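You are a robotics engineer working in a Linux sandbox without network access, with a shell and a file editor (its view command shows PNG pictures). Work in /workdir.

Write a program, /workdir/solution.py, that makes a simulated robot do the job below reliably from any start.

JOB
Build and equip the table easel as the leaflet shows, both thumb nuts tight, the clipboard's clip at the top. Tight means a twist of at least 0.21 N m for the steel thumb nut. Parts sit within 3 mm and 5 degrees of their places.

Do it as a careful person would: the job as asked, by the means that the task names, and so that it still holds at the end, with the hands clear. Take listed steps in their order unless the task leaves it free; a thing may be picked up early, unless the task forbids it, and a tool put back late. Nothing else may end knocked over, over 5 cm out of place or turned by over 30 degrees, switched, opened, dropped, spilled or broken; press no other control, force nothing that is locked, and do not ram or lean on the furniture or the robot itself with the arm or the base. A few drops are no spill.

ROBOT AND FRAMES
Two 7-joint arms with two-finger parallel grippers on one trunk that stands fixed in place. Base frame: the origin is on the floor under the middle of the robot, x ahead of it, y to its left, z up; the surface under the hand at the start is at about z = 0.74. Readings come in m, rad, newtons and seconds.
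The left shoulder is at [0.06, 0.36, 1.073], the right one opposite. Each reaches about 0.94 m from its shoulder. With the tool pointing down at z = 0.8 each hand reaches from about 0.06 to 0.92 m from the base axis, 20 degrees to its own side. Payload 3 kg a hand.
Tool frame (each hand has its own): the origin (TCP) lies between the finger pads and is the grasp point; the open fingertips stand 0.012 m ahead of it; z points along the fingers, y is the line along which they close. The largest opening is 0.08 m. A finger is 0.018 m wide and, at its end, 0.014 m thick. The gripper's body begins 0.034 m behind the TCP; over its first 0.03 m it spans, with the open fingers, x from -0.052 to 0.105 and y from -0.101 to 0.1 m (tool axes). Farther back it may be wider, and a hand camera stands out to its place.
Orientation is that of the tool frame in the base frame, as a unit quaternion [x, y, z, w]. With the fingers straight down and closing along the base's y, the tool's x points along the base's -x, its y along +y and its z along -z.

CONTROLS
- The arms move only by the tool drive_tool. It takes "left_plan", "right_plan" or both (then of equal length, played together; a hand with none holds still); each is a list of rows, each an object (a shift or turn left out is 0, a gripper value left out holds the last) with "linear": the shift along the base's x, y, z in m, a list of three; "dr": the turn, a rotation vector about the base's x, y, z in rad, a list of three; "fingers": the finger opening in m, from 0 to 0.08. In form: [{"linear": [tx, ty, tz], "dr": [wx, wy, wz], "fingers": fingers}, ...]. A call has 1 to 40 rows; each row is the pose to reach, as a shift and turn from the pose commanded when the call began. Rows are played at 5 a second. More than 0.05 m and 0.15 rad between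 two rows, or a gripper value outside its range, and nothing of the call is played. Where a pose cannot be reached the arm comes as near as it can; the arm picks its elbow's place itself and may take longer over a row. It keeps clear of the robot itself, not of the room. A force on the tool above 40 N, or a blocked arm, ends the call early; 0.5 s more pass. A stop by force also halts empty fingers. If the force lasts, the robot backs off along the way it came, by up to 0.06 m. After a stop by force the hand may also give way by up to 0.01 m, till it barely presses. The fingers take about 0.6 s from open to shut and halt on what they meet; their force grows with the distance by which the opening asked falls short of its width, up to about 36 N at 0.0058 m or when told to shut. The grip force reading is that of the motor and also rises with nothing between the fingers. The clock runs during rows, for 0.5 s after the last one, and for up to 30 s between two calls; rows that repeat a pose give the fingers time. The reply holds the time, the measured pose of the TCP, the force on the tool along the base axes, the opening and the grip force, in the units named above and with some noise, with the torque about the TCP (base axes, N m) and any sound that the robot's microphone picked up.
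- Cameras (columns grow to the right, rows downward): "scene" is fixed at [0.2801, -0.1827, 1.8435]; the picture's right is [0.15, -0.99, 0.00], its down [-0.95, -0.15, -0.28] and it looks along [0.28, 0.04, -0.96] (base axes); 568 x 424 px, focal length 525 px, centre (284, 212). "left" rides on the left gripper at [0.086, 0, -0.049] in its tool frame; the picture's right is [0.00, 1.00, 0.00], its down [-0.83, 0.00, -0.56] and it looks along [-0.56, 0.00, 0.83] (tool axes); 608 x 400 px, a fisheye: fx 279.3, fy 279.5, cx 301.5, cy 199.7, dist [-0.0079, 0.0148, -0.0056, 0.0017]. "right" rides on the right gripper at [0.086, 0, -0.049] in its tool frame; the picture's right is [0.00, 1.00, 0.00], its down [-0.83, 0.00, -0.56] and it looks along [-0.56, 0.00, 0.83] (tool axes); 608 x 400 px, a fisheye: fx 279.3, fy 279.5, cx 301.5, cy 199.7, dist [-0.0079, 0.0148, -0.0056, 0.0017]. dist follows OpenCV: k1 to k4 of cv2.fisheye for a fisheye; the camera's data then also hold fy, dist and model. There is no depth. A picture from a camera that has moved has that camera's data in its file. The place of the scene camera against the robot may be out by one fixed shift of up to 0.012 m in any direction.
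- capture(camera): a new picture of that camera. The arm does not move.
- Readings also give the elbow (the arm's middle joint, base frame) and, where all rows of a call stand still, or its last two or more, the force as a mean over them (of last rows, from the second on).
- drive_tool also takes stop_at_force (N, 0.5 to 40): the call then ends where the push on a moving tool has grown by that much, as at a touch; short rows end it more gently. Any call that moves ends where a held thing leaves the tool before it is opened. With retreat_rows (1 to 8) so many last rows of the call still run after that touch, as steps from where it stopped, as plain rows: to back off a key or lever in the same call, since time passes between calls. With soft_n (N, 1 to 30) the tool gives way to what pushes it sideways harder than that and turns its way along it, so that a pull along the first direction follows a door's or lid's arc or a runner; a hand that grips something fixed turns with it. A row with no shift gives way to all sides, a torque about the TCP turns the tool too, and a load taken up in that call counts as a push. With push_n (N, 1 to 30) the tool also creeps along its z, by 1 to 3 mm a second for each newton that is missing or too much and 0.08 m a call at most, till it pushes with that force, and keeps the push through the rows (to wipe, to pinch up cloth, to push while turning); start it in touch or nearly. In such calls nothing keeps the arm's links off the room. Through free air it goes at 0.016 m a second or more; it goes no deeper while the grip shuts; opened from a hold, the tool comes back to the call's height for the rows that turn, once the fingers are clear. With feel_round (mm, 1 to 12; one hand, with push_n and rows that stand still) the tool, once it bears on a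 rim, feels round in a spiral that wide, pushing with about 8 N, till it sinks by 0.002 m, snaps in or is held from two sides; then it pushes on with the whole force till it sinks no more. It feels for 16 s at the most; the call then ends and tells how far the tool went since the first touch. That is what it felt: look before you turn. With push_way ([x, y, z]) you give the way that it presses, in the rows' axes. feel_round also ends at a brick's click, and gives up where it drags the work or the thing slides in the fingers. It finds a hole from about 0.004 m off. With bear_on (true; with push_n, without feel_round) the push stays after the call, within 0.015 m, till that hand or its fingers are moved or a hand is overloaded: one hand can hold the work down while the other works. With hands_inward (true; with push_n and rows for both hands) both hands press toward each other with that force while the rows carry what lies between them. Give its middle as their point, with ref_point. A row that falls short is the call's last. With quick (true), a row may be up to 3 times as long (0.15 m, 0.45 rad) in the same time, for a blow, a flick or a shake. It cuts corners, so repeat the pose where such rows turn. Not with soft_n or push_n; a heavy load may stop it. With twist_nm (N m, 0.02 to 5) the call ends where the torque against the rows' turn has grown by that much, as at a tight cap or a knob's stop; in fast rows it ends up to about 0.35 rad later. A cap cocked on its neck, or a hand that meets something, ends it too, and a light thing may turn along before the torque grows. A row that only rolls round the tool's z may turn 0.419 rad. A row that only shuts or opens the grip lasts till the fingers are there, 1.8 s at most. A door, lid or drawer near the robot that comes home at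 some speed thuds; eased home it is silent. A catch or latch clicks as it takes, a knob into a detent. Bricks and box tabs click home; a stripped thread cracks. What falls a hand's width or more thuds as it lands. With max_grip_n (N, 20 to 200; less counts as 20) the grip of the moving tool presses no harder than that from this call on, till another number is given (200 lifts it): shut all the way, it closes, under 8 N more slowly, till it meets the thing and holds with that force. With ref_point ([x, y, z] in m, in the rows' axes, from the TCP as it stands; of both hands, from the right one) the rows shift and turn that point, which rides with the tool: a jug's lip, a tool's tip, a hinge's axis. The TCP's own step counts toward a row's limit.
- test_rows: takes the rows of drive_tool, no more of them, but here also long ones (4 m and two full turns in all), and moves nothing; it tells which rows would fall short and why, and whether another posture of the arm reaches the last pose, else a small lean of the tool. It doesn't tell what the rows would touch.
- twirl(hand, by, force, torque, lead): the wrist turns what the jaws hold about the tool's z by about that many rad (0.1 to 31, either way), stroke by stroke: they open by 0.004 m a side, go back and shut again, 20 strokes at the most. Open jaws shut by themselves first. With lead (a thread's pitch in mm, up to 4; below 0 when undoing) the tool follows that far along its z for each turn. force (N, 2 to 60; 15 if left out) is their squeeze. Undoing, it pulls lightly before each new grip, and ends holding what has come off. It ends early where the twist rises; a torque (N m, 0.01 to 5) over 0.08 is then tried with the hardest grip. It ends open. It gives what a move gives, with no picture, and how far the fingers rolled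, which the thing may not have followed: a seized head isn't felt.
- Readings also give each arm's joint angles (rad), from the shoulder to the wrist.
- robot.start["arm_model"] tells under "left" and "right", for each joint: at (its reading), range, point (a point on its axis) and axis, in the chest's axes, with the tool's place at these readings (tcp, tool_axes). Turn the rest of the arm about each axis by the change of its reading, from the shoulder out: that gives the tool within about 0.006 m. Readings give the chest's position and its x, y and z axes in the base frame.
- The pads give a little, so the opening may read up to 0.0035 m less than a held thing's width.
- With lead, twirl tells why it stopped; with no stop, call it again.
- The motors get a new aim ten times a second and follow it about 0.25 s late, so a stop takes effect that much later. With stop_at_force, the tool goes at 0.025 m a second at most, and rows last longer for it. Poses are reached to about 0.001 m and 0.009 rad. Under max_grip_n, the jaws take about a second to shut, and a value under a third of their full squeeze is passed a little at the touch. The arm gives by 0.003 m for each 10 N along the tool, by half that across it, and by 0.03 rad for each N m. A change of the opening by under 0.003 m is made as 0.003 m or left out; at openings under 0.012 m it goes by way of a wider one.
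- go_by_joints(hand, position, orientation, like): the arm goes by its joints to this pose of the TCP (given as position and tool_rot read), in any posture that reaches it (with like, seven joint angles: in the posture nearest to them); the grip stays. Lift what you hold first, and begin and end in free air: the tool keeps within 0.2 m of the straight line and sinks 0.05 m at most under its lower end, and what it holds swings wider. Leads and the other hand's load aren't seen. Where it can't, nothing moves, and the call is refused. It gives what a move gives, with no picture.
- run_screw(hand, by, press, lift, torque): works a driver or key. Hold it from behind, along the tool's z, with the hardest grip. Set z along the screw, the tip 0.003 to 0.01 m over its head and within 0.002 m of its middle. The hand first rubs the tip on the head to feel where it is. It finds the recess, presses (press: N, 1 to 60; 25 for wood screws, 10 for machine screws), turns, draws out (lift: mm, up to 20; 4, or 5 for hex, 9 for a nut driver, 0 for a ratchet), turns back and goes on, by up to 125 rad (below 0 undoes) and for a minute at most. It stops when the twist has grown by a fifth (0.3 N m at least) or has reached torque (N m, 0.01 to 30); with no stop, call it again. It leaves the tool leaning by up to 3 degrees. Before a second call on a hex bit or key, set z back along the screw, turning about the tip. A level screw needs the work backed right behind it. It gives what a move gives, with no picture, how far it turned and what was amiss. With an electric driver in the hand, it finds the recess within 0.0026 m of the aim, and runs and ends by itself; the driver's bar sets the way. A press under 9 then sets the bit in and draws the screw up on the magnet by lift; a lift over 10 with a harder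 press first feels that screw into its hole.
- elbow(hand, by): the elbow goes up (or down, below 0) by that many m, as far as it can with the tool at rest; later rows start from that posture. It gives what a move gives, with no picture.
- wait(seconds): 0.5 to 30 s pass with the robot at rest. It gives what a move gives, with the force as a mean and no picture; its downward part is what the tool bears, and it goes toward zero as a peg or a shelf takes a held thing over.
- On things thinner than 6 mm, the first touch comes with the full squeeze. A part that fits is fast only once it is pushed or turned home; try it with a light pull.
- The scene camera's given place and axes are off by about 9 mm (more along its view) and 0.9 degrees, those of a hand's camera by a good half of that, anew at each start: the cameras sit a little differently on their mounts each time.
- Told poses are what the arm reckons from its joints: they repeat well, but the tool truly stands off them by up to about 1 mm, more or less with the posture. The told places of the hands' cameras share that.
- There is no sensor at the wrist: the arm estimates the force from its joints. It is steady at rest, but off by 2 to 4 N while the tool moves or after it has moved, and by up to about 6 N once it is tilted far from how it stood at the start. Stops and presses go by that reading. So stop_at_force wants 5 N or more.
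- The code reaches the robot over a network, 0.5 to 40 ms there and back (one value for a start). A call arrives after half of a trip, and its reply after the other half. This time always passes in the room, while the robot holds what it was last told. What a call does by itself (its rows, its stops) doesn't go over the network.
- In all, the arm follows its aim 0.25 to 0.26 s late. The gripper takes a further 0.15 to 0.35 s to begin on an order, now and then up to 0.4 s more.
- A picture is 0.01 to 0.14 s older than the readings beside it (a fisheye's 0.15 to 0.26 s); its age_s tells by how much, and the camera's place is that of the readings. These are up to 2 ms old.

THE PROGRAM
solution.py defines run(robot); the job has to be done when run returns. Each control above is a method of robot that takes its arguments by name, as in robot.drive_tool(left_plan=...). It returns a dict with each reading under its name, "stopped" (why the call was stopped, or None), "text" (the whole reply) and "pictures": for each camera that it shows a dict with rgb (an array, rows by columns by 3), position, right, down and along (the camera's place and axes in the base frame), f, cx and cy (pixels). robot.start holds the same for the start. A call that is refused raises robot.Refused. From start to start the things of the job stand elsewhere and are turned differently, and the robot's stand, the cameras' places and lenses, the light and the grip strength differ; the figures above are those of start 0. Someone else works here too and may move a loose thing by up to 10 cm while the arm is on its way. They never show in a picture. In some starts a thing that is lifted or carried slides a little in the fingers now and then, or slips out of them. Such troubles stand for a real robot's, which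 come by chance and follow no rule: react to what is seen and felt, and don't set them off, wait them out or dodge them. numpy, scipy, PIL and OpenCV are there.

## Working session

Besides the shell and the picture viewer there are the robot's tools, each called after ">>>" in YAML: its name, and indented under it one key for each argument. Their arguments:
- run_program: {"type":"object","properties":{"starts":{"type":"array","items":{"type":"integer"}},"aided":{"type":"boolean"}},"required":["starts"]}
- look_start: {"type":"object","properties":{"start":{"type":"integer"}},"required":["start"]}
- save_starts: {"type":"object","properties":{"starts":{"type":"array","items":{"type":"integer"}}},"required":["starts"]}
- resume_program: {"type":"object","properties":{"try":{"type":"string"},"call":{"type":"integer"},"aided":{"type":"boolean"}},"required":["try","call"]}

Start 0 reads:
time_s: 0.0
left_position: [0.5813, 0.2814, 0.9981]
left_tool_rot: [0.0, 1.0, 0.0, 0.001]
left_wrist_force: [0.0, 0.0, 0.0]
left_moment: [0.0, 0.0, 0.0]
left_gripper_width: 0.08
left_finger_force: 0.0
left_joint angles: [0.099, 0.028, 0.052, 2.236, -0.002, 0.878, 0.152]
left_elbow: [0.1502, 0.3469, 1.3871]
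right_position: [0.5316, -0.1928, 1.0064]
right_tool_rot: [-0.002, 1.0, 0.0, 0.001]
right_wrist_force: [0.0, 0.0, 0.0]
right_moment: [0.0, 0.0, 0.0]
right_gripper_width: 0.08
right_finger_force: 0.0
right_joint angles: [0.255, -0.061, 0.084, 2.32, 0.005, 0.883, 0.332]
right_elbow: [0.119, -0.3369, 1.393]
chest position: [0.0, 0.0001, 1.0729]
chest axes: [[1.0, 0.0004, 0.0], [-0.0004, 1.0, 0.0], [0.0, 0.0, 1.0]]
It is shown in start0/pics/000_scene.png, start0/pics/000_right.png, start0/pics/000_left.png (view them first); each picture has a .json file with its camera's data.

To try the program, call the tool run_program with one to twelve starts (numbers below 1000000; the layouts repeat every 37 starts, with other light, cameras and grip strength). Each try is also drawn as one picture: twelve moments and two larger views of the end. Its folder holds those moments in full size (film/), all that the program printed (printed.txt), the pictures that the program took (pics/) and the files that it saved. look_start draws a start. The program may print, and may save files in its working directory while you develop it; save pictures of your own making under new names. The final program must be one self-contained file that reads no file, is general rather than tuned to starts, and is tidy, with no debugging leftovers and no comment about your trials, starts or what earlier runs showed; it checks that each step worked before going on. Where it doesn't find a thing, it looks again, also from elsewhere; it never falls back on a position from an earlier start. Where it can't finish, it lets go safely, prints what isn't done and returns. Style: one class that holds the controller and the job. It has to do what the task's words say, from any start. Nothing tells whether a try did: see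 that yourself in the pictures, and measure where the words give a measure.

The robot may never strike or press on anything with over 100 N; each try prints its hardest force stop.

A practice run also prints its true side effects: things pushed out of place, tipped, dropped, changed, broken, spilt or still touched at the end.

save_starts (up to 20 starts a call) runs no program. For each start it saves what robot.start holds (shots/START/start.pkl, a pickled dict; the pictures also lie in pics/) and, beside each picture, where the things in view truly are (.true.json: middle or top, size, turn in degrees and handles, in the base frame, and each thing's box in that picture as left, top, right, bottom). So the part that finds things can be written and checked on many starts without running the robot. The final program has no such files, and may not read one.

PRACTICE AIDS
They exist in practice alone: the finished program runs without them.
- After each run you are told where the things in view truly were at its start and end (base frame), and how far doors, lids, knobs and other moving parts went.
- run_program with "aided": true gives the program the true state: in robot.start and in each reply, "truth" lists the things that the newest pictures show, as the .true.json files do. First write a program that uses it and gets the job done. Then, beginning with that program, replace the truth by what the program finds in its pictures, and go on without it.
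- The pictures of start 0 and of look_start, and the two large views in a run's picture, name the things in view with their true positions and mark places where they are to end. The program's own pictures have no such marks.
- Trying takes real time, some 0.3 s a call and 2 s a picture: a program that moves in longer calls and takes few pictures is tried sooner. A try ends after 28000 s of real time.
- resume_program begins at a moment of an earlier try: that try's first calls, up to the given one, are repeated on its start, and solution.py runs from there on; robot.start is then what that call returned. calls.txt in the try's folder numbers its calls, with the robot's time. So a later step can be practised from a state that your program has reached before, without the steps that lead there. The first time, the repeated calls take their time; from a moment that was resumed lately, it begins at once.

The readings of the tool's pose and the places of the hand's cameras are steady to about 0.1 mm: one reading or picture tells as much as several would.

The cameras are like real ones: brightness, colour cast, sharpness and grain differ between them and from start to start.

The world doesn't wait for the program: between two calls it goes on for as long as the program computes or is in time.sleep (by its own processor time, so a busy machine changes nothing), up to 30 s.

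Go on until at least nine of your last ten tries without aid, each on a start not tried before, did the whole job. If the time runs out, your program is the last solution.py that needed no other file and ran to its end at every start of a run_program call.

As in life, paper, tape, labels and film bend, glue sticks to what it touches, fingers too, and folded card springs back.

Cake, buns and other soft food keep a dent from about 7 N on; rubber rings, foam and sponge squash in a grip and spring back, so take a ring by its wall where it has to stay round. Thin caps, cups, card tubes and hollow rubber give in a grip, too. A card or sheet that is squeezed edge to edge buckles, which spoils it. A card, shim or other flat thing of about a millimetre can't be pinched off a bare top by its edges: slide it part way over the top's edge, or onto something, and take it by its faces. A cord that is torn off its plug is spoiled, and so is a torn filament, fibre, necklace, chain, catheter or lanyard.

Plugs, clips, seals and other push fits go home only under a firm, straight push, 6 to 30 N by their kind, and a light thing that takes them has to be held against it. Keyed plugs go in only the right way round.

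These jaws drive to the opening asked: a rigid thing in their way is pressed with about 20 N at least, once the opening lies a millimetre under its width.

```bash
cd /workdir; ls -laR . | head -50; cat start0/pics/*.json; nproc; free -g; python3 -V
```

```text
.:
total 16
drwxr-xr-x  4 agent agent 4096 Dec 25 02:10 .
drwxr-xr-x 22 root  root  4096 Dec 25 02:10 ..
drwxr-xr-x  2 agent agent 4096 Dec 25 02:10 pics
drwxr-xr-x  3 agent agent 4096 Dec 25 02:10 start0

./pics:
total 8
drwxr-xr-x 2 agent agent 4096 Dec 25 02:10 .
drwxr-xr-x 4 agent agent 4096 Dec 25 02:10 ..

./start0:
total 12
drwxr-xr-x 3 agent agent 4096 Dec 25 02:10 .
drwxr-xr-x 4 agent agent 4096 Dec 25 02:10 ..
drwxr-xr-x 2 agent agent 4096 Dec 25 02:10 pics

./start0/pics:
total 1120
drwxr-xr-x 2 agent agent   4096 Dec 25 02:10 .
drwxr-xr-x 3 agent agent   4096 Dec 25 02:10 ..
-rw-r--r-- 1 agent agent    272 Jan  1  1970 000_left.json
-rw-r--r-- 1 agent agent 331528 Jan  1  1970 000_left.png
-rw-r--r-- 1 agent agent    269 Jan  1  1970 000_right.json
-rw-r--r-- 1 agent agent 387091 Jan  1  1970 000_right.png
-rw-r--r-- 1 agent agent    198 Jan  1  1970 000_scene.json
-rw-r--r-- 1 agent agent 404961 Jan  1  1970 000_scene.png
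{"position": [0.4958, 0.2814, 1.0461], "right": [0.0007, 1.0, 0.0012], "down": [0.8263, -0.0012, 0.5632], "along": [0.5632, 0.0005, -0.8263], "f": 279.3, "cx": 301.5, "cy": 199.7, "fy": 279.5, "dist": [-0.0079, 0.0148, -0.0056, 0.0017], "model": "fisheye", "age_s": 0.177}{"position": [0.446, -0.1931, 1.0544], "right": [-0.0028, 1.0, 0.0006], "down": [0.8265, 0.0019, 0.563], "along": [0.563, 0.002, -0.8265], "f": 279.3, "cx": 301.5, "cy": 199.7, "fy": 279.5, "dist": [-0.0079, 0.0148, -0.0056, 0.0017], "model": "fisheye", "age_s": 0.215}{"position": [0.2801, -0.1827, 1.8435], "right": [0.1519, -0.9884, 0.0], "down": [-0.949, -0.1458, -0.2794], "along": [0.2762, 0.0424, -0.9602], "f": 525.4, "cx": 284.0, "cy": 212.0, "age_s": 0.054}2
               total        used        free      shared  buff/cache   available
Mem:               3           0           3           0           0           3
Swap:              0           0           0
Python 3.13.15
```

View /workdir/start0/pics/000_scene.png

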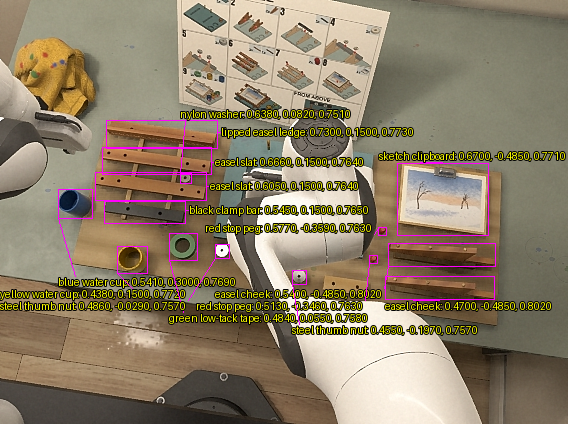

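View /workdir/start0/pics/000_right.png

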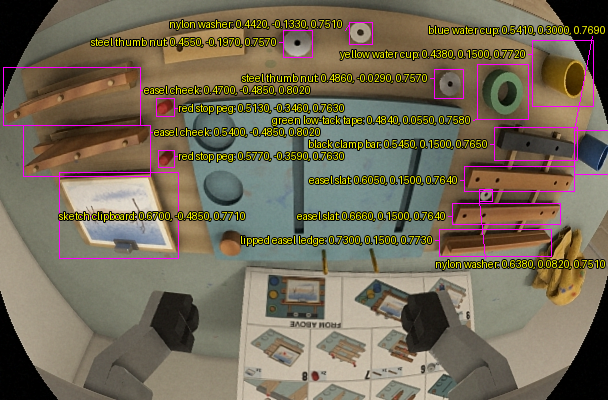

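View /workdir/start0/pics/000_left.png

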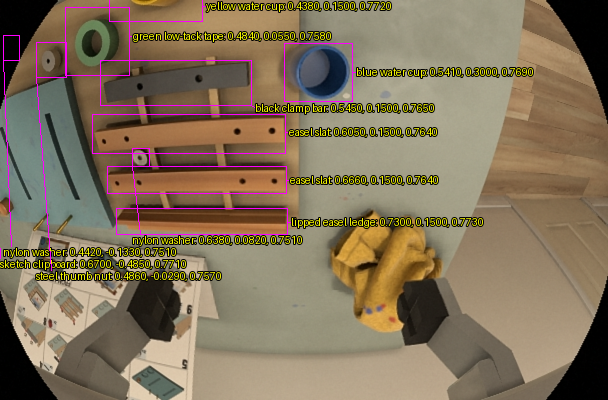

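>>> save_starts:
  starts: [0,1,2,3,4,5,6,7,8,9,10,11,12,13,14,15,16,17,18,19]

```text
shots/0: start.pkl, pics/000_scene.true.json, pics/000_right.true.json, pics/000_left.true.json
shots/1: start.pkl, pics/000_scene.true.json, pics/000_right.true.json, pics/000_left.true.json
shots/2: start.pkl, pics/000_scene.true.json, pics/000_right.true.json, pics/000_left.true.json
shots/3: start.pkl, pics/000_scene.true.json, pics/000_right.true.json, pics/000_left.true.json
shots/4: start.pkl, pics/000_scene.true.json, pics/000_right.true.json, pics/000_left.true.json
shots/5: start.pkl, pics/000_scene.true.json, pics/000_right.true.json, pics/000_left.true.json
shots/6: start.pkl, pics/000_scene.true.json, pics/000_right.true.json, pics/000_left.true.json
shots/7: start.pkl, pics/000_scene.true.json, pics/000_right.true.json, pics/000_left.true.json
shots/8: start.pkl, pics/000_scene.true.json, pics/000_right.true.json, pics/000_left.true.json
shots/9: start.pkl, pics/000_scene.true.json, pics/000_right.true.json, pics/000_left.true.json
shots/10: start.pkl, pics/000_scene.true.json, pics/000_right.true.json, pics/000_left.true.json
shots/11: start.pkl, pics/000_scene.true.json, pics/000_right.true.json, pics/000_left.true.json
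shots/12: start.pkl, pics/000_scene.true.json, pics/000_right.true.json, pics/000_left.true.json
shots/13: start.pkl, pics/000_scene.true.json, pics/000_right.true.json, pics/000_left.true.json
shots/14: start.pkl, pics/000_scene.true.json, pics/000_right.true.json, pics/000_left.true.json
shots/15: start.pkl, pics/000_scene.true.json, pics/000_right.true.json, pics/000_left.true.json
shots/16: start.pkl, pics/000_scene.true.json, pics/000_right.true.json, pics/000_left.true.json
shots/17: start.pkl, pics/000_scene.true.json, pics/000_right.true.json, pics/000_left.true.json
shots/18: start.pkl, pics/000_scene.true.json, pics/000_right.true.json, pics/000_left.true.json
shots/19: start.pkl, pics/000_scene.true.json, pics/000_right.true.json, pics/000_left.true.json
```

```bash
cd /workdir; ls -R shots/0; for c in scene right left; do echo == $c; cat shots/0/pics/000_$c.true.json; echo; done; python3 -c "
import pickle
d=pickle.load(open('shots/0/start.pkl','rb'))
for k,v in d.items():
    if k!='pictures': print(k, v)
for k,v in d['pictures'].items(): print(k, {a:(b if a!='rgb' else b.shape) for a,b in v.items()})
"; pip list 2>/dev/null
```

```text
shots/0:
pics
start.pkl

shots/0/pics:
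000_left.json
000_left.png
000_left.true.json
000_right.json
000_right.png
000_right.true.json
000_scene.json
000_scene.png
000_scene.true.json
== scene
{"time_s": 0.0, "things": [{"name": "black clamp bar", "centre": [0.545, 0.15, 0.765], "size": [0.17, 0.024, 0.012], "yaw": -90.0, "tilt": 0, "foot_top_z": [0.759, 0.771], "box": [104, 201, 185, 223]}, {"name": "lipped easel ledge", "centre": [0.73, 0.15, 0.773], "size": [0.24, 0.032, 0.028], "yaw": -90.0, "tilt": 0, "foot_top_z": [0.759, 0.787], "box": [106, 120, 217, 148]}, {"name": "easel cheek", "centre": [0.54, -0.485, 0.802], "size": [0.012, 0.22, 0.095], "yaw": -180.0, "tilt": 0, "foot_top_z": [0.754, 0.849], "box": [388, 243, 495, 266]}, {"name": "easel slat", "centre": [0.605, 0.15, 0.764], "size": [0.24, 0.028, 0.01], "yaw": -90.0, "tilt": 0, "foot_top_z": [0.759, 0.769], "box": [95, 172, 206, 200]}, {"name": "red stop peg", "centre": [0.577, -0.359, 0.763], "size": [0.014, 0.014, 0.028], "yaw": -8.0, "tilt": 0, "foot_top_z": [0.749, 0.777], "box": [378, 227, 386, 235]}, {"name": "nylon washer", "centre": [0.638, 0.082, 0.751], "size": [0.022, 0.022, 0.005], "yaw": -162.0, "tilt": 0, "foot_top_z": [0.749, 0.754], "box": [180, 173, 191, 183]}, {"name": "blue water cup", "centre": [0.541, 0.3, 0.769], "size": [0.05, 0.05, 0.046], "yaw": 157.0, "tilt": 16, "foot_top_z": [0.737, 0.8], "box": [58, 189, 92, 218]}, {"name": "easel cheek", "centre": [0.47, -0.485, 0.802], "size": [0.012, 0.22, 0.095], "yaw": -180.0, "tilt": 0, "foot_top_z": [0.754, 0.849], "box": [385, 276, 494, 299]}, {"name": "easel slat", "centre": [0.666, 0.15, 0.764], "size": [0.24, 0.028, 0.01], "yaw": -90.0, "tilt": 0, "foot_top_z": [0.759, 0.769], "box": [102, 147, 211, 174]}, {"name": "red stop peg", "centre": [0.513, -0.346, 0.763], "size": [0.014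, 0.014, 0.028], "yaw": 17.0, "tilt": 0, "foot_top_z": [0.749, 0.777], "box": [369, 255, 377, 263]}, {"name": "nylon washer", "centre": [0.442, -0.133, 0.751], "size": [0.022, 0.022, 0.005], "yaw": -75.0, "tilt": 0, "foot_top_z": [0.749, 0.754]}, {"name": "yellow water cup", "centre": [0.438, 0.15, 0.772], "size": [0.05, 0.05, 0.046], "yaw": 104.0, "tilt": 0, "foot_top_z": [0.749, 0.795], "box": [117, 246, 147, 273]}, {"name": "green low-tack tape", "centre": [0.484, 0.055, 0.758], "size": [0.054, 0.054, 0.019], "yaw": -114.0, "tilt": 0, "foot_top_z": [0.749, 0.768], "box": [169, 233, 197, 260]}, {"name": "sketch clipboard", "centre": [0.67, -0.485, 0.771], "size": [0.19, 0.14, 0.024], "yaw": -90.0, "tilt": 0, "foot_top_z": [0.759, 0.783], "box": [397, 163, 488, 235]}, {"name": "steel thumb nut", "centre": [0.486, -0.029, 0.757], "size": [0.028, 0.028, 0.016], "yaw": 179.0, "tilt": 0, "foot_top_z": [0.749, 0.765], "box": [215, 244, 229, 258]}, {"name": "steel thumb nut", "centre": [0.455, -0.197, 0.757], "size": [0.028, 0.028, 0.016], "yaw": -90.0, "tilt": 0, "foot_top_z": [0.749, 0.765], "box": [292, 270, 306, 284]}]}
== right
{"time_s": 0.0, "things": [{"name": "black clamp bar", "centre": [0.545, 0.15, 0.765], "size": [0.17, 0.024, 0.012], "yaw": -90.0, "tilt": 0, "foot_top_z": [0.759, 0.771], "box": [494, 127, 577, 160]}, {"name": "lipped easel ledge", "centre": [0.73, 0.15, 0.773], "size": [0.24, 0.032, 0.028], "yaw": -90.0, "tilt": 0, "foot_top_z": [0.759, 0.787], "box": [439, 229, 551, 256]}, {"name": "easel cheek", "centre": [0.54, -0.485, 0.802], "size": [0.012, 0.22, 0.095], "yaw": -180.0, "tilt": 0, "foot_top_z": [0.754, 0.849], "box": [23, 125, 150, 176]}, {"name": "easel slat", "centre": [0.605, 0.15, 0.764], "size": [0.24, 0.028, 0.01], "yaw": -90.0, "tilt":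 0, "foot_top_z": [0.759, 0.769], "box": [464, 166, 574, 191]}, {"name": "red stop peg", "centre": [0.577, -0.359, 0.763], "size": [0.014, 0.014, 0.028], "yaw": -8.0, "tilt": 0, "foot_top_z": [0.749, 0.777], "box": [158, 150, 174, 167]}, {"name": "nylon washer", "centre": [0.638, 0.082, 0.751], "size": [0.022, 0.022, 0.005], "yaw": -162.0, "tilt": 0, "foot_top_z": [0.749, 0.754], "box": [479, 189, 492, 201]}, {"name": "blue water cup", "centre": [0.541, 0.3, 0.769], "size": [0.05, 0.05, 0.046], "yaw": 157.0, "tilt": 16, "foot_top_z": [0.737, 0.8], "box": [574, 130, 611, 174]}, {"name": "easel cheek", "centre": [0.47, -0.485, 0.802], "size": [0.012, 0.22, 0.095], "yaw": -180.0, "tilt": 0, "foot_top_z": [0.754, 0.849], "box": [3, 67, 140, 125]}, {"name": "easel slat", "centre": [0.666, 0.15, 0.764], "size": [0.24, 0.028, 0.01], "yaw": -90.0, "tilt": 0, "foot_top_z": [0.759, 0.769], "box": [452, 203, 560, 224]}, {"name": "red stop peg", "centre": [0.513, -0.346, 0.763], "size": [0.014, 0.014, 0.028], "yaw": 17.0, "tilt": 0, "foot_top_z": [0.749, 0.777], "box": [156, 98, 174, 116]}, {"name": "nylon washer", "centre": [0.442, -0.133, 0.751], "size": [0.022, 0.022, 0.005], "yaw": -75.0, "tilt": 0, "foot_top_z": [0.749, 0.754], "box": [349, 22, 372, 44]}, {"name": "yellow water cup", "centre": [0.438, 0.15, 0.772], "size": [0.05, 0.05, 0.046], "yaw": 104.0, "tilt": 0, "foot_top_z": [0.749, 0.795], "box": [532, 40, 593, 106]}, {"name": "green low-tack tape", "centre": [0.484, 0.055, 0.758], "size": [0.054, 0.054, 0.019], "yaw": -114.0, "tilt": 0, "foot_top_z": [0.749, 0.768], "box": [477, 64, 528, 119]}, {"name": "sketch clipboard", "centre": [0.67, -0.485, 0.771], "size": [0.19, 0.14, 0.024], "yaw": -90.0, "tilt": 0, "foot_top_z": [0.759, 0.783], "box": [59, 172, 178, 258]}, {"name":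 "steel thumb nut", "centre": [0.486, -0.029, 0.757], "size": [0.028, 0.028, 0.016], "yaw": 179.0, "tilt": 0, "foot_top_z": [0.749, 0.765], "box": [434, 69, 463, 98]}, {"name": "steel thumb nut", "centre": [0.455, -0.197, 0.757], "size": [0.028, 0.028, 0.016], "yaw": -90.0, "tilt": 0, "foot_top_z": [0.749, 0.765], "box": [283, 30, 312, 57]}]}
== left
{"time_s": 0.0, "things": [{"name": "black clamp bar", "centre": [0.545, 0.15, 0.765], "size": [0.17, 0.024, 0.012], "yaw": -90.0, "tilt": 0, "foot_top_z": [0.759, 0.771], "box": [100, 60, 251, 105]}, {"name": "lipped easel ledge", "centre": [0.73, 0.15, 0.773], "size": [0.24, 0.032, 0.028], "yaw": -90.0, "tilt": 0, "foot_top_z": [0.759, 0.787], "box": [116, 208, 287, 234]}, {"name": "easel cheek", "centre": [0.54, -0.485, 0.802], "size": [0.012, 0.22, 0.095], "yaw": -180.0, "tilt": 0, "foot_top_z": [0.754, 0.849]}, {"name": "easel slat", "centre": [0.605, 0.15, 0.764], "size": [0.24, 0.028, 0.01], "yaw": -90.0, "tilt": 0, "foot_top_z": [0.759, 0.769], "box": [92, 114, 285, 153]}, {"name": "red stop peg", "centre": [0.577, -0.359, 0.763], "size": [0.014, 0.014, 0.028], "yaw": -8.0, "tilt": 0, "foot_top_z": [0.749, 0.777]}, {"name": "nylon washer", "centre": [0.638, 0.082, 0.751], "size": [0.022, 0.022, 0.005], "yaw": -162.0, "tilt": 0, "foot_top_z": [0.749, 0.754], "box": [132, 148, 149, 166]}, {"name": "blue water cup", "centre": [0.541, 0.3, 0.769], "size": [0.05, 0.05, 0.046], "yaw": 157.0, "tilt": 16, "foot_top_z": [0.737, 0.8], "box": [284, 43, 352, 101]}, {"name": "easel cheek", "centre": [0.47, -0.485, 0.802], "size": [0.012, 0.22, 0.095], "yaw": -180.0, "tilt": 0, "foot_top_z": [0.754, 0.849]}, {"name": "easel slat", "centre": [0.666, 0.15, 0.764], "size": [0.24, 0.028, 0.01], "yaw": -90.0, "tilt": 0, "foot_top_z": [0.759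, 0.769], "box": [107, 166, 286, 193]}, {"name": "red stop peg", "centre": [0.513, -0.346, 0.763], "size": [0.014, 0.014, 0.028], "yaw": 17.0, "tilt": 0, "foot_top_z": [0.749, 0.777]}, {"name": "nylon washer", "centre": [0.442, -0.133, 0.751], "size": [0.022, 0.022, 0.005], "yaw": -75.0, "tilt": 0, "foot_top_z": [0.749, 0.754], "box": [3, 35, 19, 60]}, {"name": "yellow water cup", "centre": [0.438, 0.15, 0.772], "size": [0.05, 0.05, 0.046], "yaw": 104.0, "tilt": 0, "foot_top_z": [0.749, 0.795], "box": [109, -60, 202, 21]}, {"name": "green low-tack tape", "centre": [0.484, 0.055, 0.758], "size": [0.054, 0.054, 0.019], "yaw": -114.0, "tilt": 0, "foot_top_z": [0.749, 0.768], "box": [65, 7, 129, 75]}, {"name": "sketch clipboard", "centre": [0.67, -0.485, 0.771], "size": [0.19, 0.14, 0.024], "yaw": -90.0, "tilt": 0, "foot_top_z": [0.759, 0.783], "box": [-17, 183, -2, 215]}, {"name": "steel thumb nut", "centre": [0.486, -0.029, 0.757], "size": [0.028, 0.028, 0.016], "yaw": 179.0, "tilt": 0, "foot_top_z": [0.749, 0.765], "box": [36, 42, 66, 77]}, {"name": "steel thumb nut", "centre": [0.455, -0.197, 0.757], "size": [0.028, 0.028, 0.016], "yaw": -90.0, "tilt": 0, "foot_top_z": [0.749, 0.765]}]}
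stopped None
text time_s: 0.0
left_position: [0.5813, 0.2814, 0.9981]
left_tool_rot: [0.0, 1.0, 0.0, 0.001]
left_wrist_force: [0.0, 0.0, 0.0]
left_moment: [0.0, 0.0, 0.0]
left_gripper_width: 0.08
left_finger_force: 0.0
left_joint angles: [0.099, 0.028, 0.052, 2.236, -0.002, 0.878, 0.152]
left_elbow: [0.1502, 0.3469, 1.3871]
right_position: [0.5316, -0.1928, 1.0064]
right_tool_rot: [-0.002, 1.0, 0.0, 0.001]
right_wrist_force: [0.0, 0.0, 0.0]
right_moment: [0.0, 0.0, 0.0]
right_gripper_width: 0.08
right_finger_force: 0.0
right_joint angles: [0.255, -0.061, 0.084, 2.32, 0.005, 0.883, 0.332]
right_elbow: [0.119, -0.3369, 1.393]
chest position: [0.0, 0.0001, 1.0729]
chest axes: [[1.0, 0.0004, 0.0], [-0.0004, 1.0, 0.0], [0.0, 0.0, 1.0]]
time_s 0.0
left_position [0.5813, 0.2814, 0.9981]
left_tool_rot [0.0, 1.0, 0.0, 0.001]
left_wrist_force [0.0, 0.0, 0.0]
left_moment [0.0, 0.0, 0.0]
left_gripper_width 0.08
left_finger_force 0.0
left_joint angles [0.099, 0.028, 0.052, 2.236, -0.002, 0.878, 0.152]
left_elbow [0.1502, 0.3469, 1.3871]
right_position [0.5316, -0.1928, 1.0064]
right_tool_rot [-0.002, 1.0, 0.0, 0.001]
right_wrist_force [0.0, 0.0, 0.0]
right_moment [0.0, 0.0, 0.0]
right_gripper_width 0.08
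right_finger_force 0.0
right_joint angles [0.255, -0.061, 0.084, 2.32, 0.005, 0.883, 0.332]
right_elbow [0.119, -0.3369, 1.393]
chest position [0.0, 0.0001, 1.0729]
chest axes [[1.0, 0.0004, 0.0], [-0.0004, 1.0, 0.0], [0.0, 0.0, 1.0]]
arm_model {'left': {'at': [0.09896, 0.02723, 0.05166, 2.23612, -0.00244, 0.8772, 0.15219], 'range': [[-2.86234, 2.86234], [-1.72788, 1.72788], [-2.86234, 2.86234], [0.10472, 3.03687], [-2.86234, 2.86234], [-0.57596, 3.12414], [-3.64774, 2.07694]], 'point': [[0.06, 0.36, 0.0], [0.06, 0.36, 0.0], [0.0686, 0.3591, 0.3159], [0.1501, 0.3468, 0.3136], [0.4943, 0.2942, 0.1319], [0.4943, 0.2942, 0.1319], [0.5814, 0.2809, 0.025]], 'axis': [[0.0, 0.0, -1.0], [0.0988, 0.9951, 0.0], [-0.0271, 0.0027, -0.9996], [0.1501, 0.9887, -0.0014], [-0.7607, 0.1164, 0.6386], [0.1516, 0.9884, 0.0004], [-0.0011, -0.0003, 1.0]], 'slides': [False, False, False, False, False, False, False], 'tcp': [0.5815, 0.281, -0.075], 'tool_axes': [[-1.0, 0.0, -0.0011], [0.0, 1.0, 0.0003], [0.0011, 0.0003, -1.0]]}, 'right': {'at': [0.25517, -0.06161, 0.08447, 2.31972, 0.00593, 0.88244, 0.33231], 'range': [[-2.86234, 2.86234], [-1.72788, 1.72788], [-2.86234, 2.86234], [0.10472, 3.03687], [-2.86234, 2.86234], [-0.57596, 3.12414], [-3.64774, 2.07694]], 'point': [[0.06, -0.36, 0.0], [0.06, -0.36, 0.0], [0.0411, -0.3649, 0.3154], [0.1188, -0.3375, 0.3205], [0.4483, -0.2221, 0.1405], [0.4483, -0.2221, 0.1405], [0.5315, -0.1932, 0.0336]], 'axis': [[0.0, 0.0, 1.0], [-0.2524, 0.9676, 0.0], [-0.0597, -0.0156, 0.9981], [-0.333, 0.9429, -0.0052], [0.7298, 0.2542, -0.6346], [-0.3294, 0.9442, -0.0006], [0.001, -0.0003, -1.0]], 'slides': [False, False, False, False, False, False, False], 'tcp': [0.5316, -0.1932, -0.0664], 'tool_axes': [[-1.0, -0.0034, -0.001], [-0.0034, 1.0, -0.0003], [0.001, -0.0003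, -1.0]]}}
scene {'position': array([ 0.2801, -0.1827,  1.8435]), 'right': array([ 0.1519, -0.9884,  0.    ]), 'down': array([-0.949 , -0.1458, -0.2794]), 'along': array([ 0.2762,  0.0424, -0.9602]), 'f': 525.4, 'cx': 284.0, 'cy': 212.0, 'age_s': 0.054, 'rgb': (424, 568, 3)}
right {'position': array([ 0.446 , -0.1931,  1.0544]), 'right': array([-2.8e-03,  1.0e+00,  6.0e-04]), 'down': array([0.8265, 0.0019, 0.563 ]), 'along': array([ 0.563 ,  0.002 , -0.8265]), 'f': 279.3, 'cx': 301.5, 'cy': 199.7, 'fy': 279.5, 'dist': array([-0.0079,  0.0148, -0.0056,  0.0017]), 'model': 'fisheye', 'age_s': 0.215, 'rgb': (400, 608, 3)}
left {'position': array([0.4958, 0.2814, 1.0461]), 'right': array([7.0e-04, 1.0e+00, 1.2e-03]), 'down': array([ 0.8263, -0.0012,  0.5632]), 'along': array([ 5.632e-01,  5.000e-04, -8.263e-01]), 'f': 279.3, 'cx': 301.5, 'cy': 199.7, 'fy': 279.5, 'dist': array([-0.0079,  0.0148, -0.0056,  0.0017]), 'model': 'fisheye', 'age_s': 0.177, 'rgb': (400, 608, 3)}
```

```bash
cd /workdir; mkdir -p v; python3 -c "
import cv2, numpy as np
ims=[cv2.imread(f'shots/{i}/pics/000_scene.png') for i in range(12)]
cv2.imwrite('v/m1.png', np.vstack([np.hstack(ims[i*3:i*3+3]) for i in range(2)]))
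cv2.imwrite('v/m2.png', np.vstack([np.hstack(ims[i*3:i*3+3]) for i in range(2,4)]))
im=cv2.imread('shots/0/pics/000_scene.png'); cv2.imwrite('v/s0.png', cv2.resize(im,None,fx=3,fy=3,interpolation=cv2.INTER_CUBIC))
im=cv2.imread('shots/0/pics/000_right.png'); cv2.imwrite('v/r0.png', cv2.resize(im,None,fx=3,fy=3,interpolation=cv2.INTER_CUBIC))
"; python3 -c "
import numpy, scipy, cv2, PIL; print(numpy.__version__, scipy.__version__, cv2.__version__, PIL.__version__)"; python3 -c "import matplotlib"; python3 -c "import numba"; which gcc
```

```text
2.3.5 1.16.1 4.12.0 12.3.0Traceback (most recent call last):
  File "<string>", line 1, in <module>
    import matplotlib
ModuleNotFoundError: No module named 'matplotlib'
Traceback (most recent call last):
  File "<string>", line 1, in <module>
    import numba
ModuleNotFoundError: No module named 'numba'
which: no gcc in (/usr/local/sbin:/usr/local/bin:/usr/sbin:/usr/bin:/sbin:/bin)
```

View /workdir/v/s0.png

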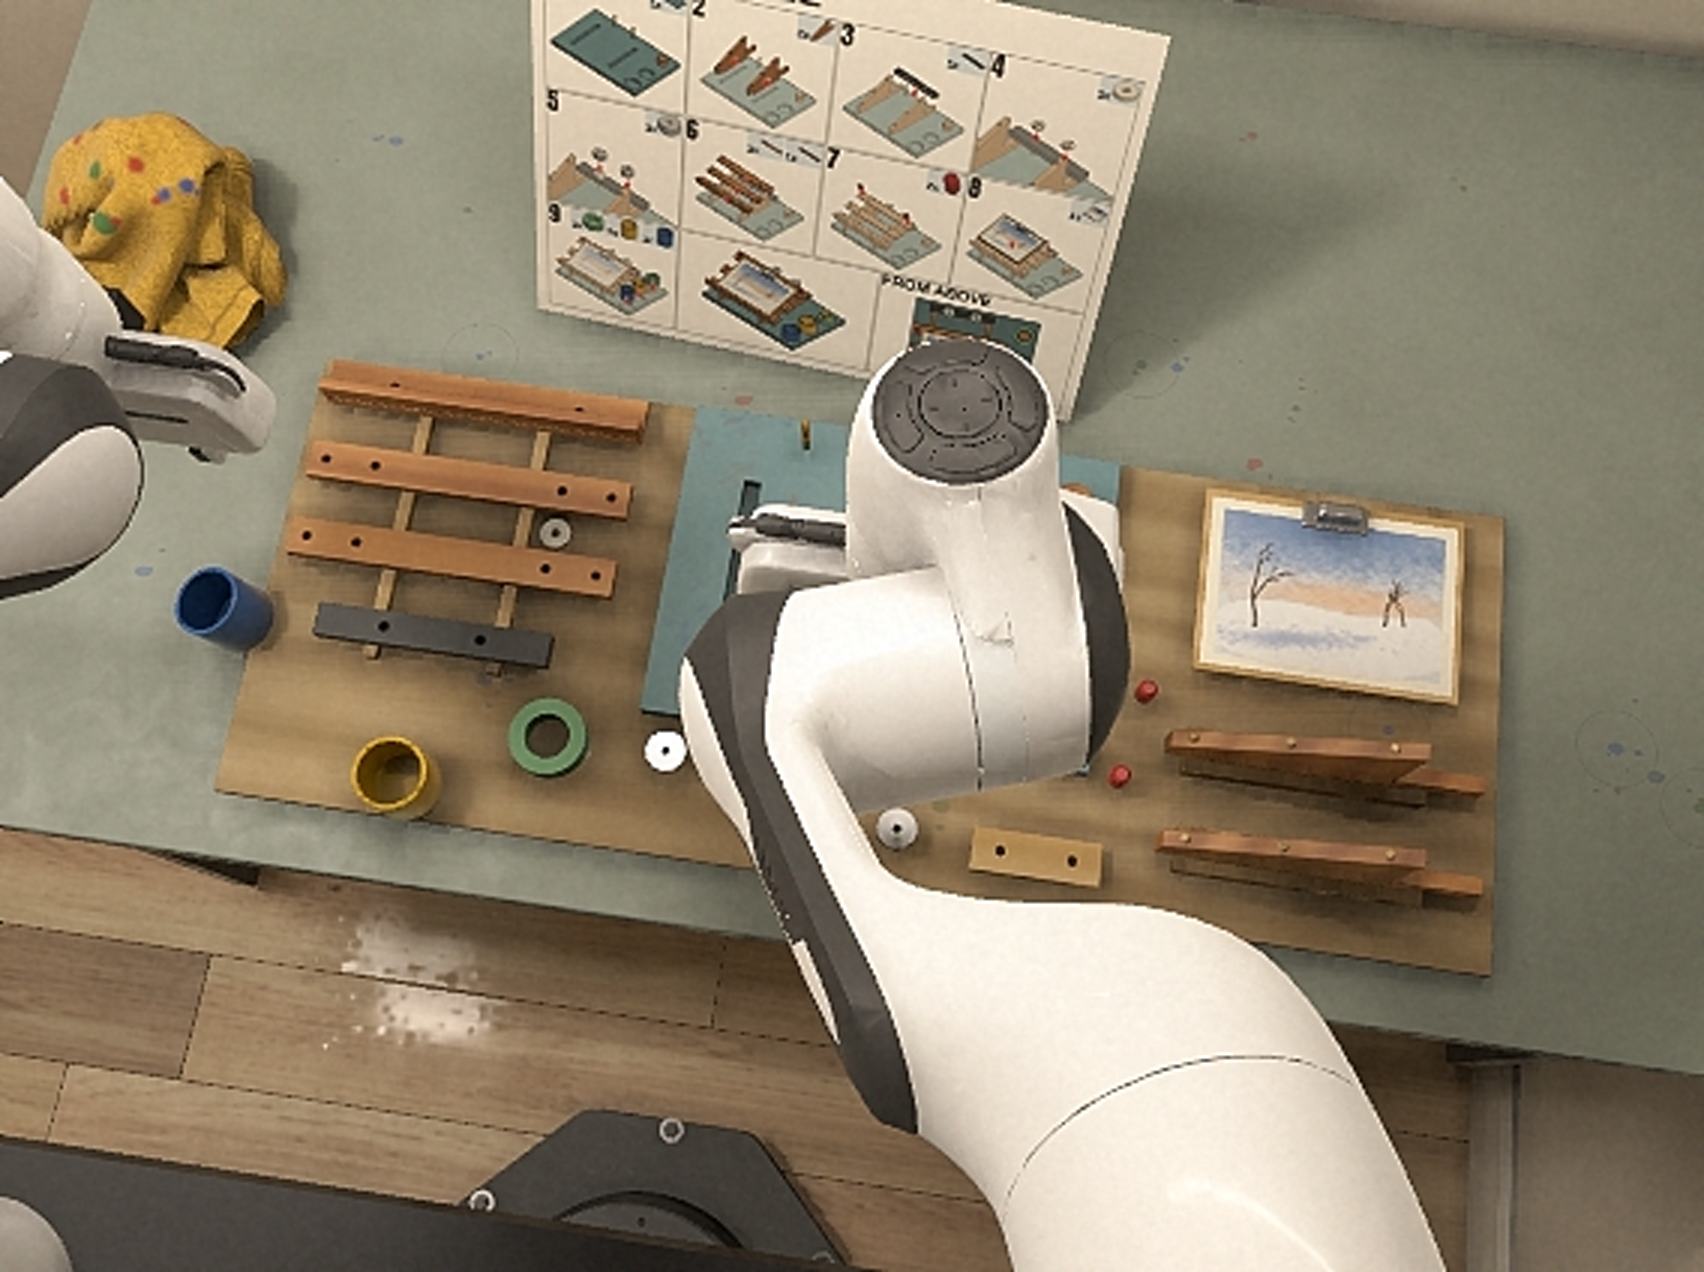

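View /workdir/v/r0.png

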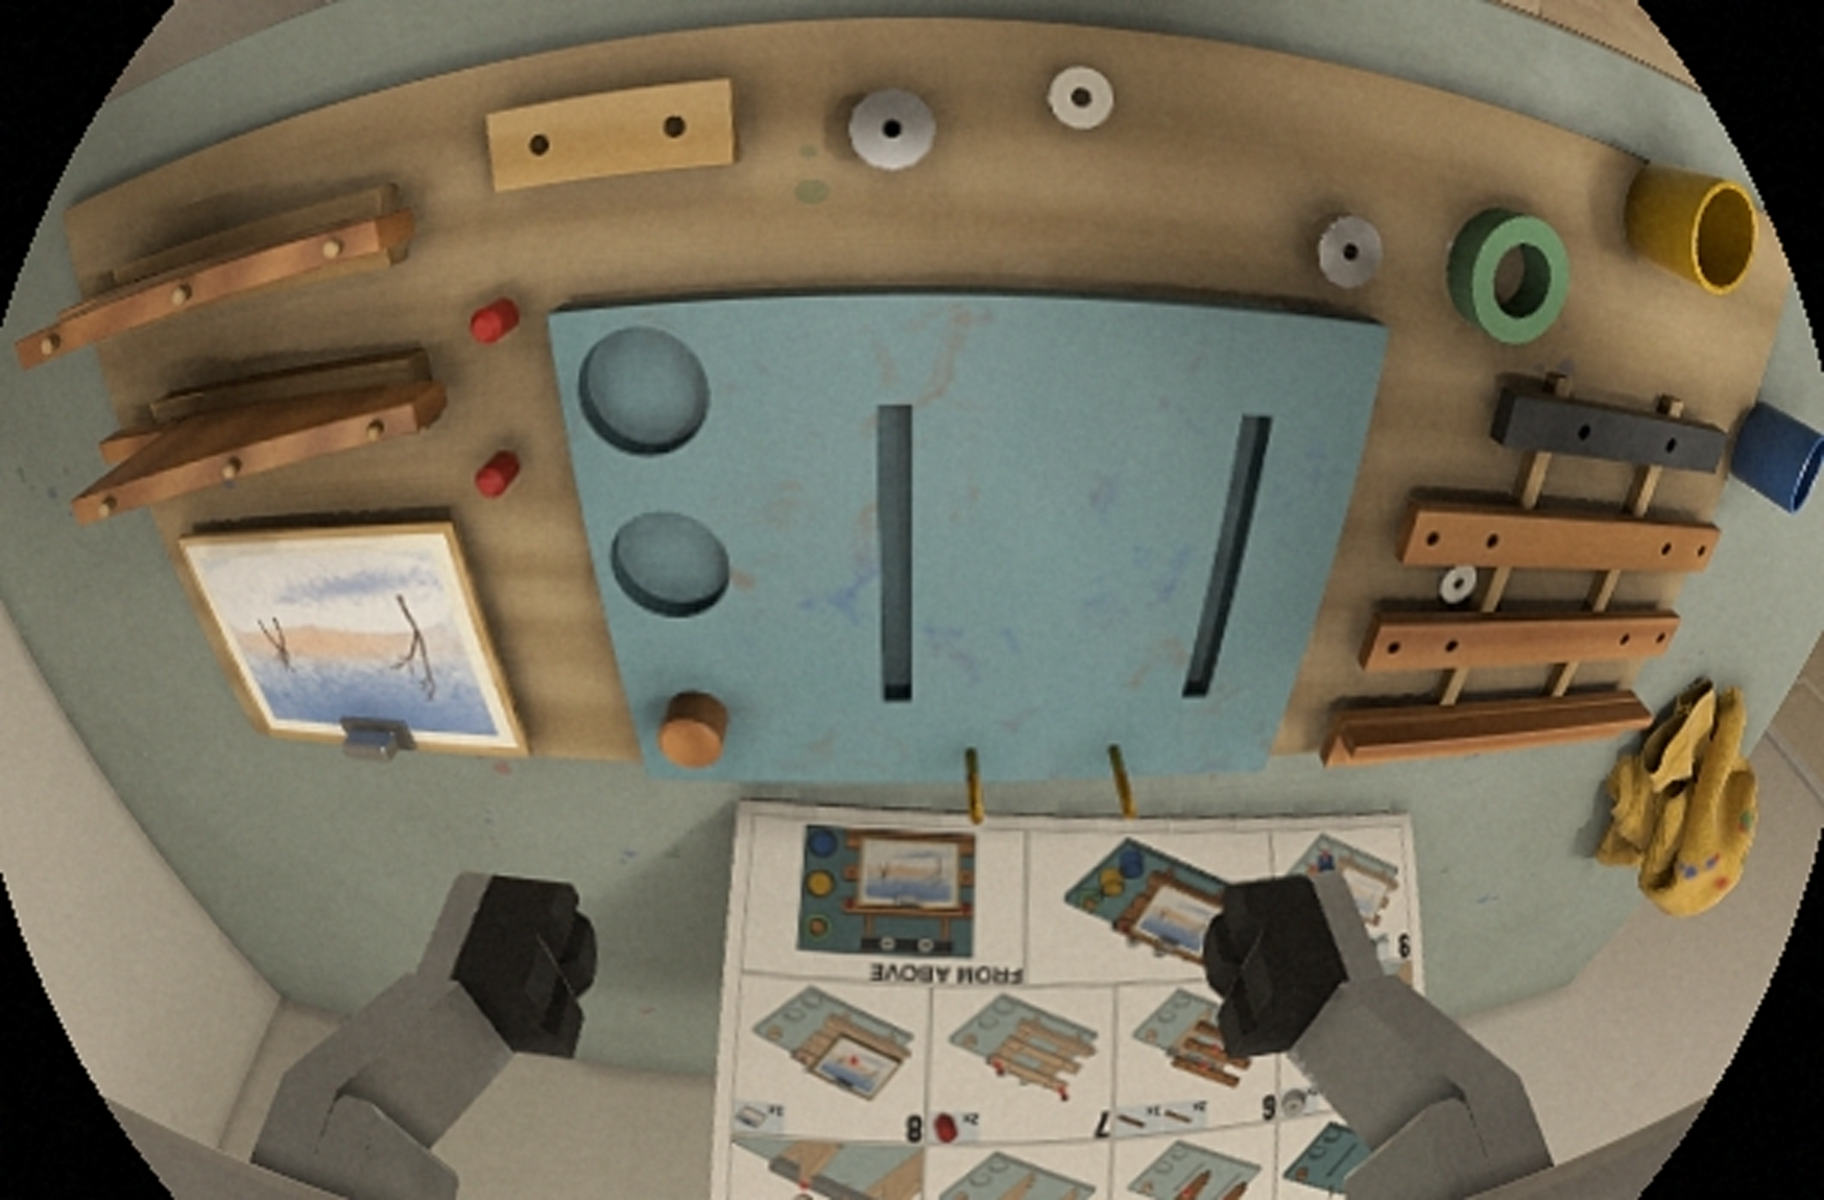

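View /workdir/v/m1.png

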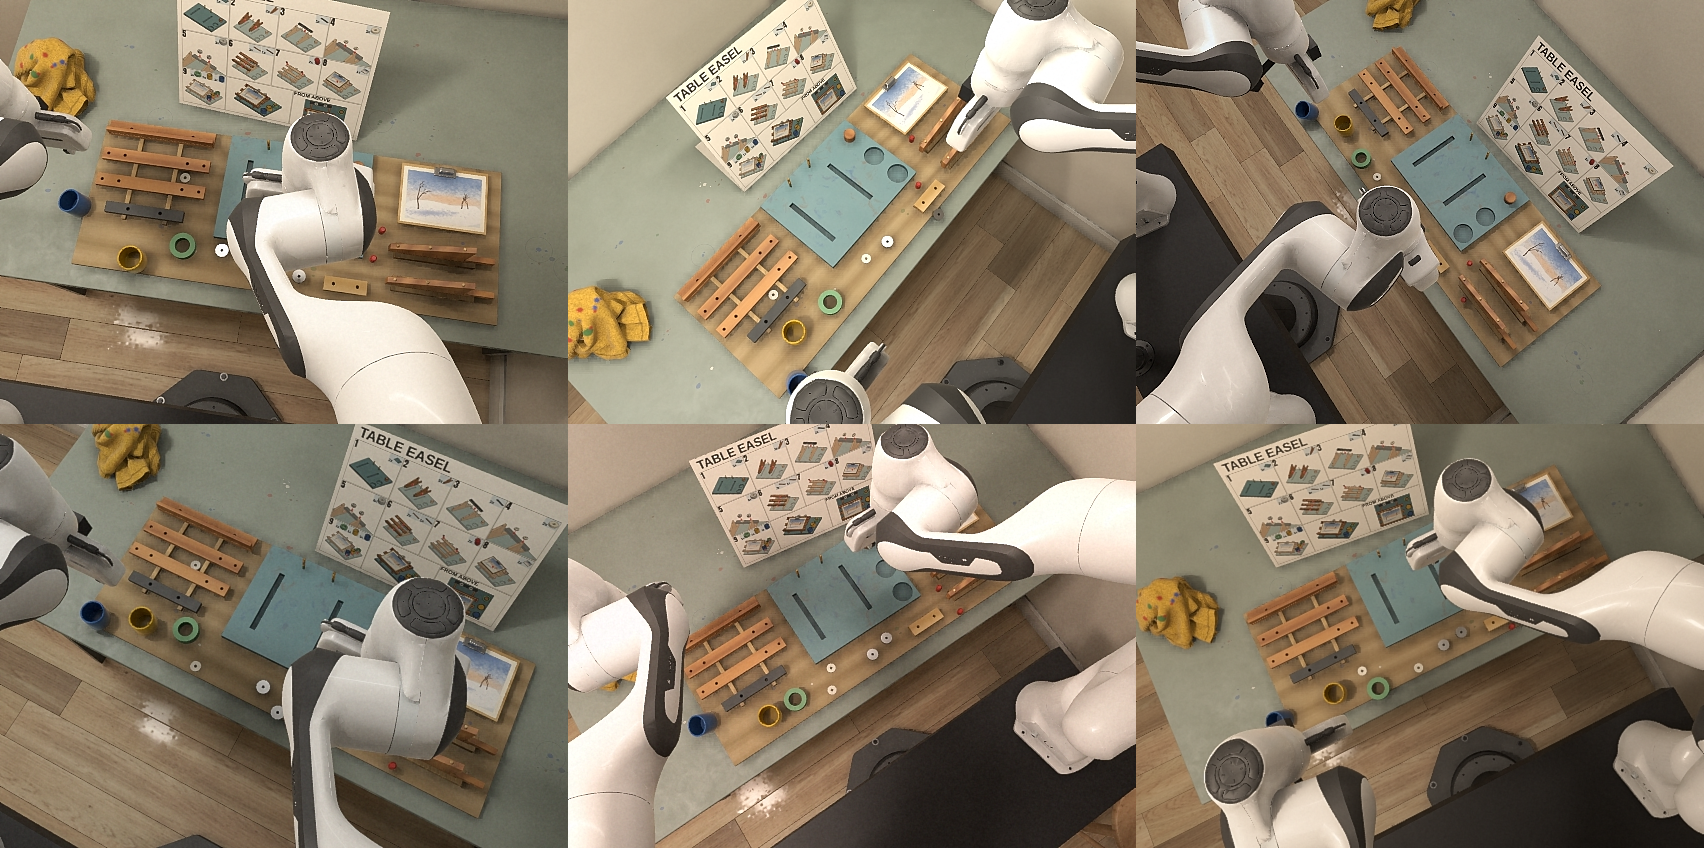

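View /workdir/v/m2.png

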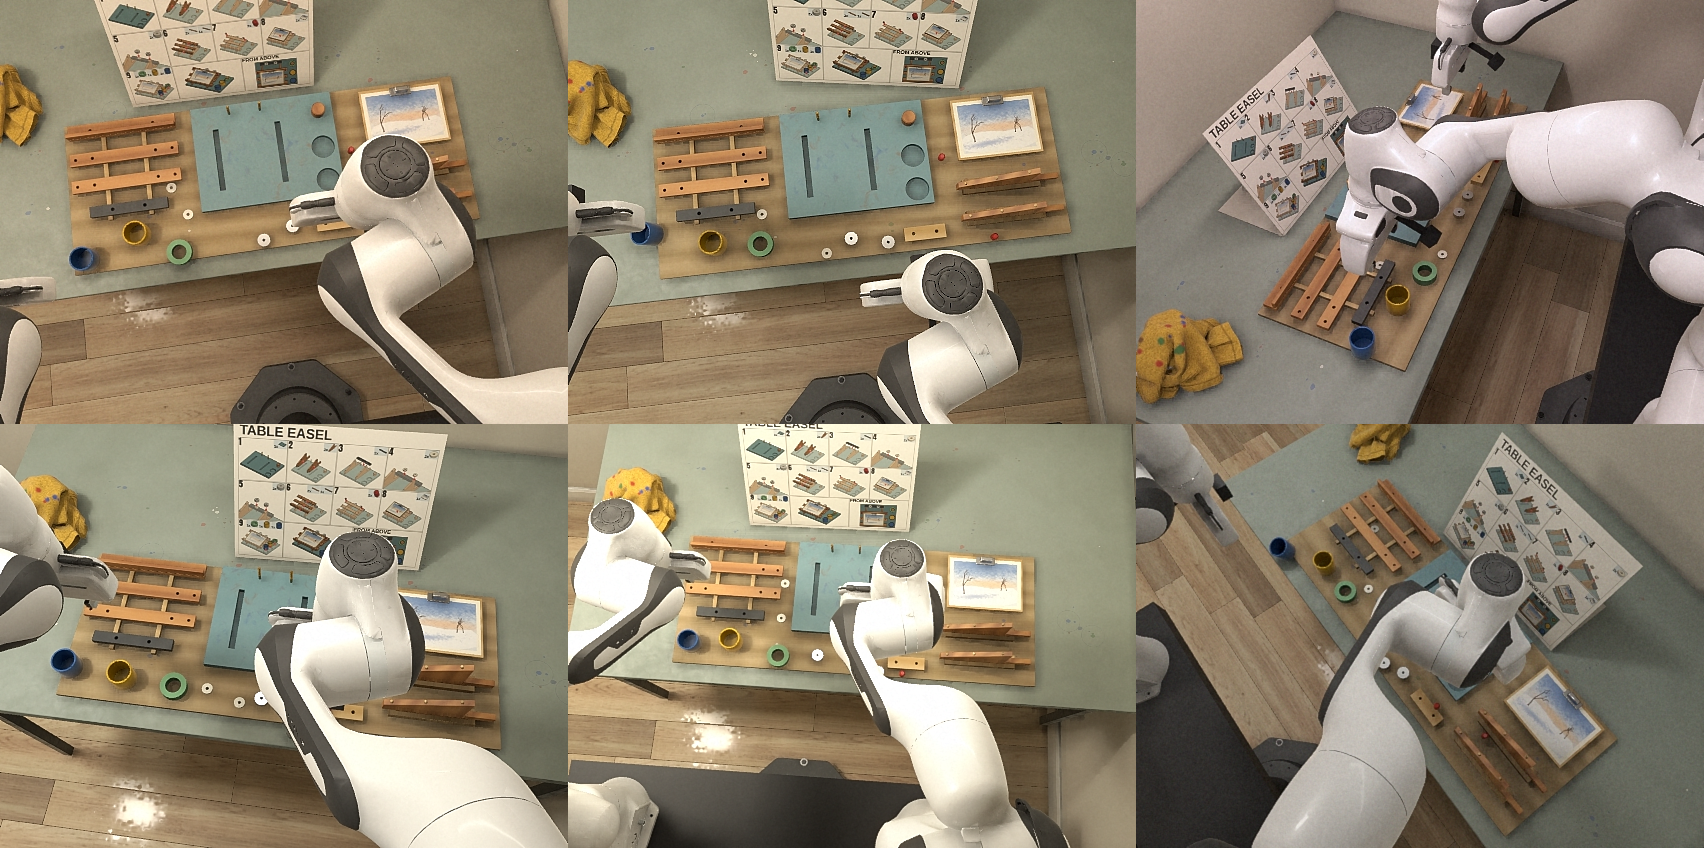

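>>> save_starts:
  starts: [20,21,22,23,24,25,26,27,28,29,30,31,32,33,34,35,36]

```text
shots/20: start.pkl, pics/000_scene.true.json, pics/000_right.true.json, pics/000_left.true.json
shots/21: start.pkl, pics/000_scene.true.json, pics/000_right.true.json, pics/000_left.true.json
shots/22: start.pkl, pics/000_scene.true.json, pics/000_right.true.json, pics/000_left.true.json
shots/23: start.pkl, pics/000_scene.true.json, pics/000_right.true.json, pics/000_left.true.json
shots/24: start.pkl, pics/000_scene.true.json, pics/000_right.true.json, pics/000_left.true.json
shots/25: start.pkl, pics/000_scene.true.json, pics/000_right.true.json, pics/000_left.true.json
shots/26: start.pkl, pics/000_scene.true.json, pics/000_right.true.json, pics/000_left.true.json
shots/27: start.pkl, pics/000_scene.true.json, pics/000_right.true.json, pics/000_left.true.json
shots/28: start.pkl, pics/000_scene.true.json, pics/000_right.true.json, pics/000_left.true.json
shots/29: start.pkl, pics/000_scene.true.json, pics/000_right.true.json, pics/000_left.true.json
shots/30: start.pkl, pics/000_scene.true.json, pics/000_right.true.json, pics/000_left.true.json
shots/31: start.pkl, pics/000_scene.true.json, pics/000_right.true.json, pics/000_left.true.json
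shots/32: start.pkl, pics/000_scene.true.json, pics/000_right.true.json, pics/000_left.true.json
shots/33: start.pkl, pics/000_scene.true.json, pics/000_right.true.json, pics/000_left.true.json
shots/34: start.pkl, pics/000_scene.true.json, pics/000_right.true.json, pics/000_left.true.json
shots/35: start.pkl, pics/000_scene.true.json, pics/000_right.true.json, pics/000_left.true.json
shots/36: start.pkl, pics/000_scene.true.json, pics/000_right.true.json, pics/000_left.true.json
```

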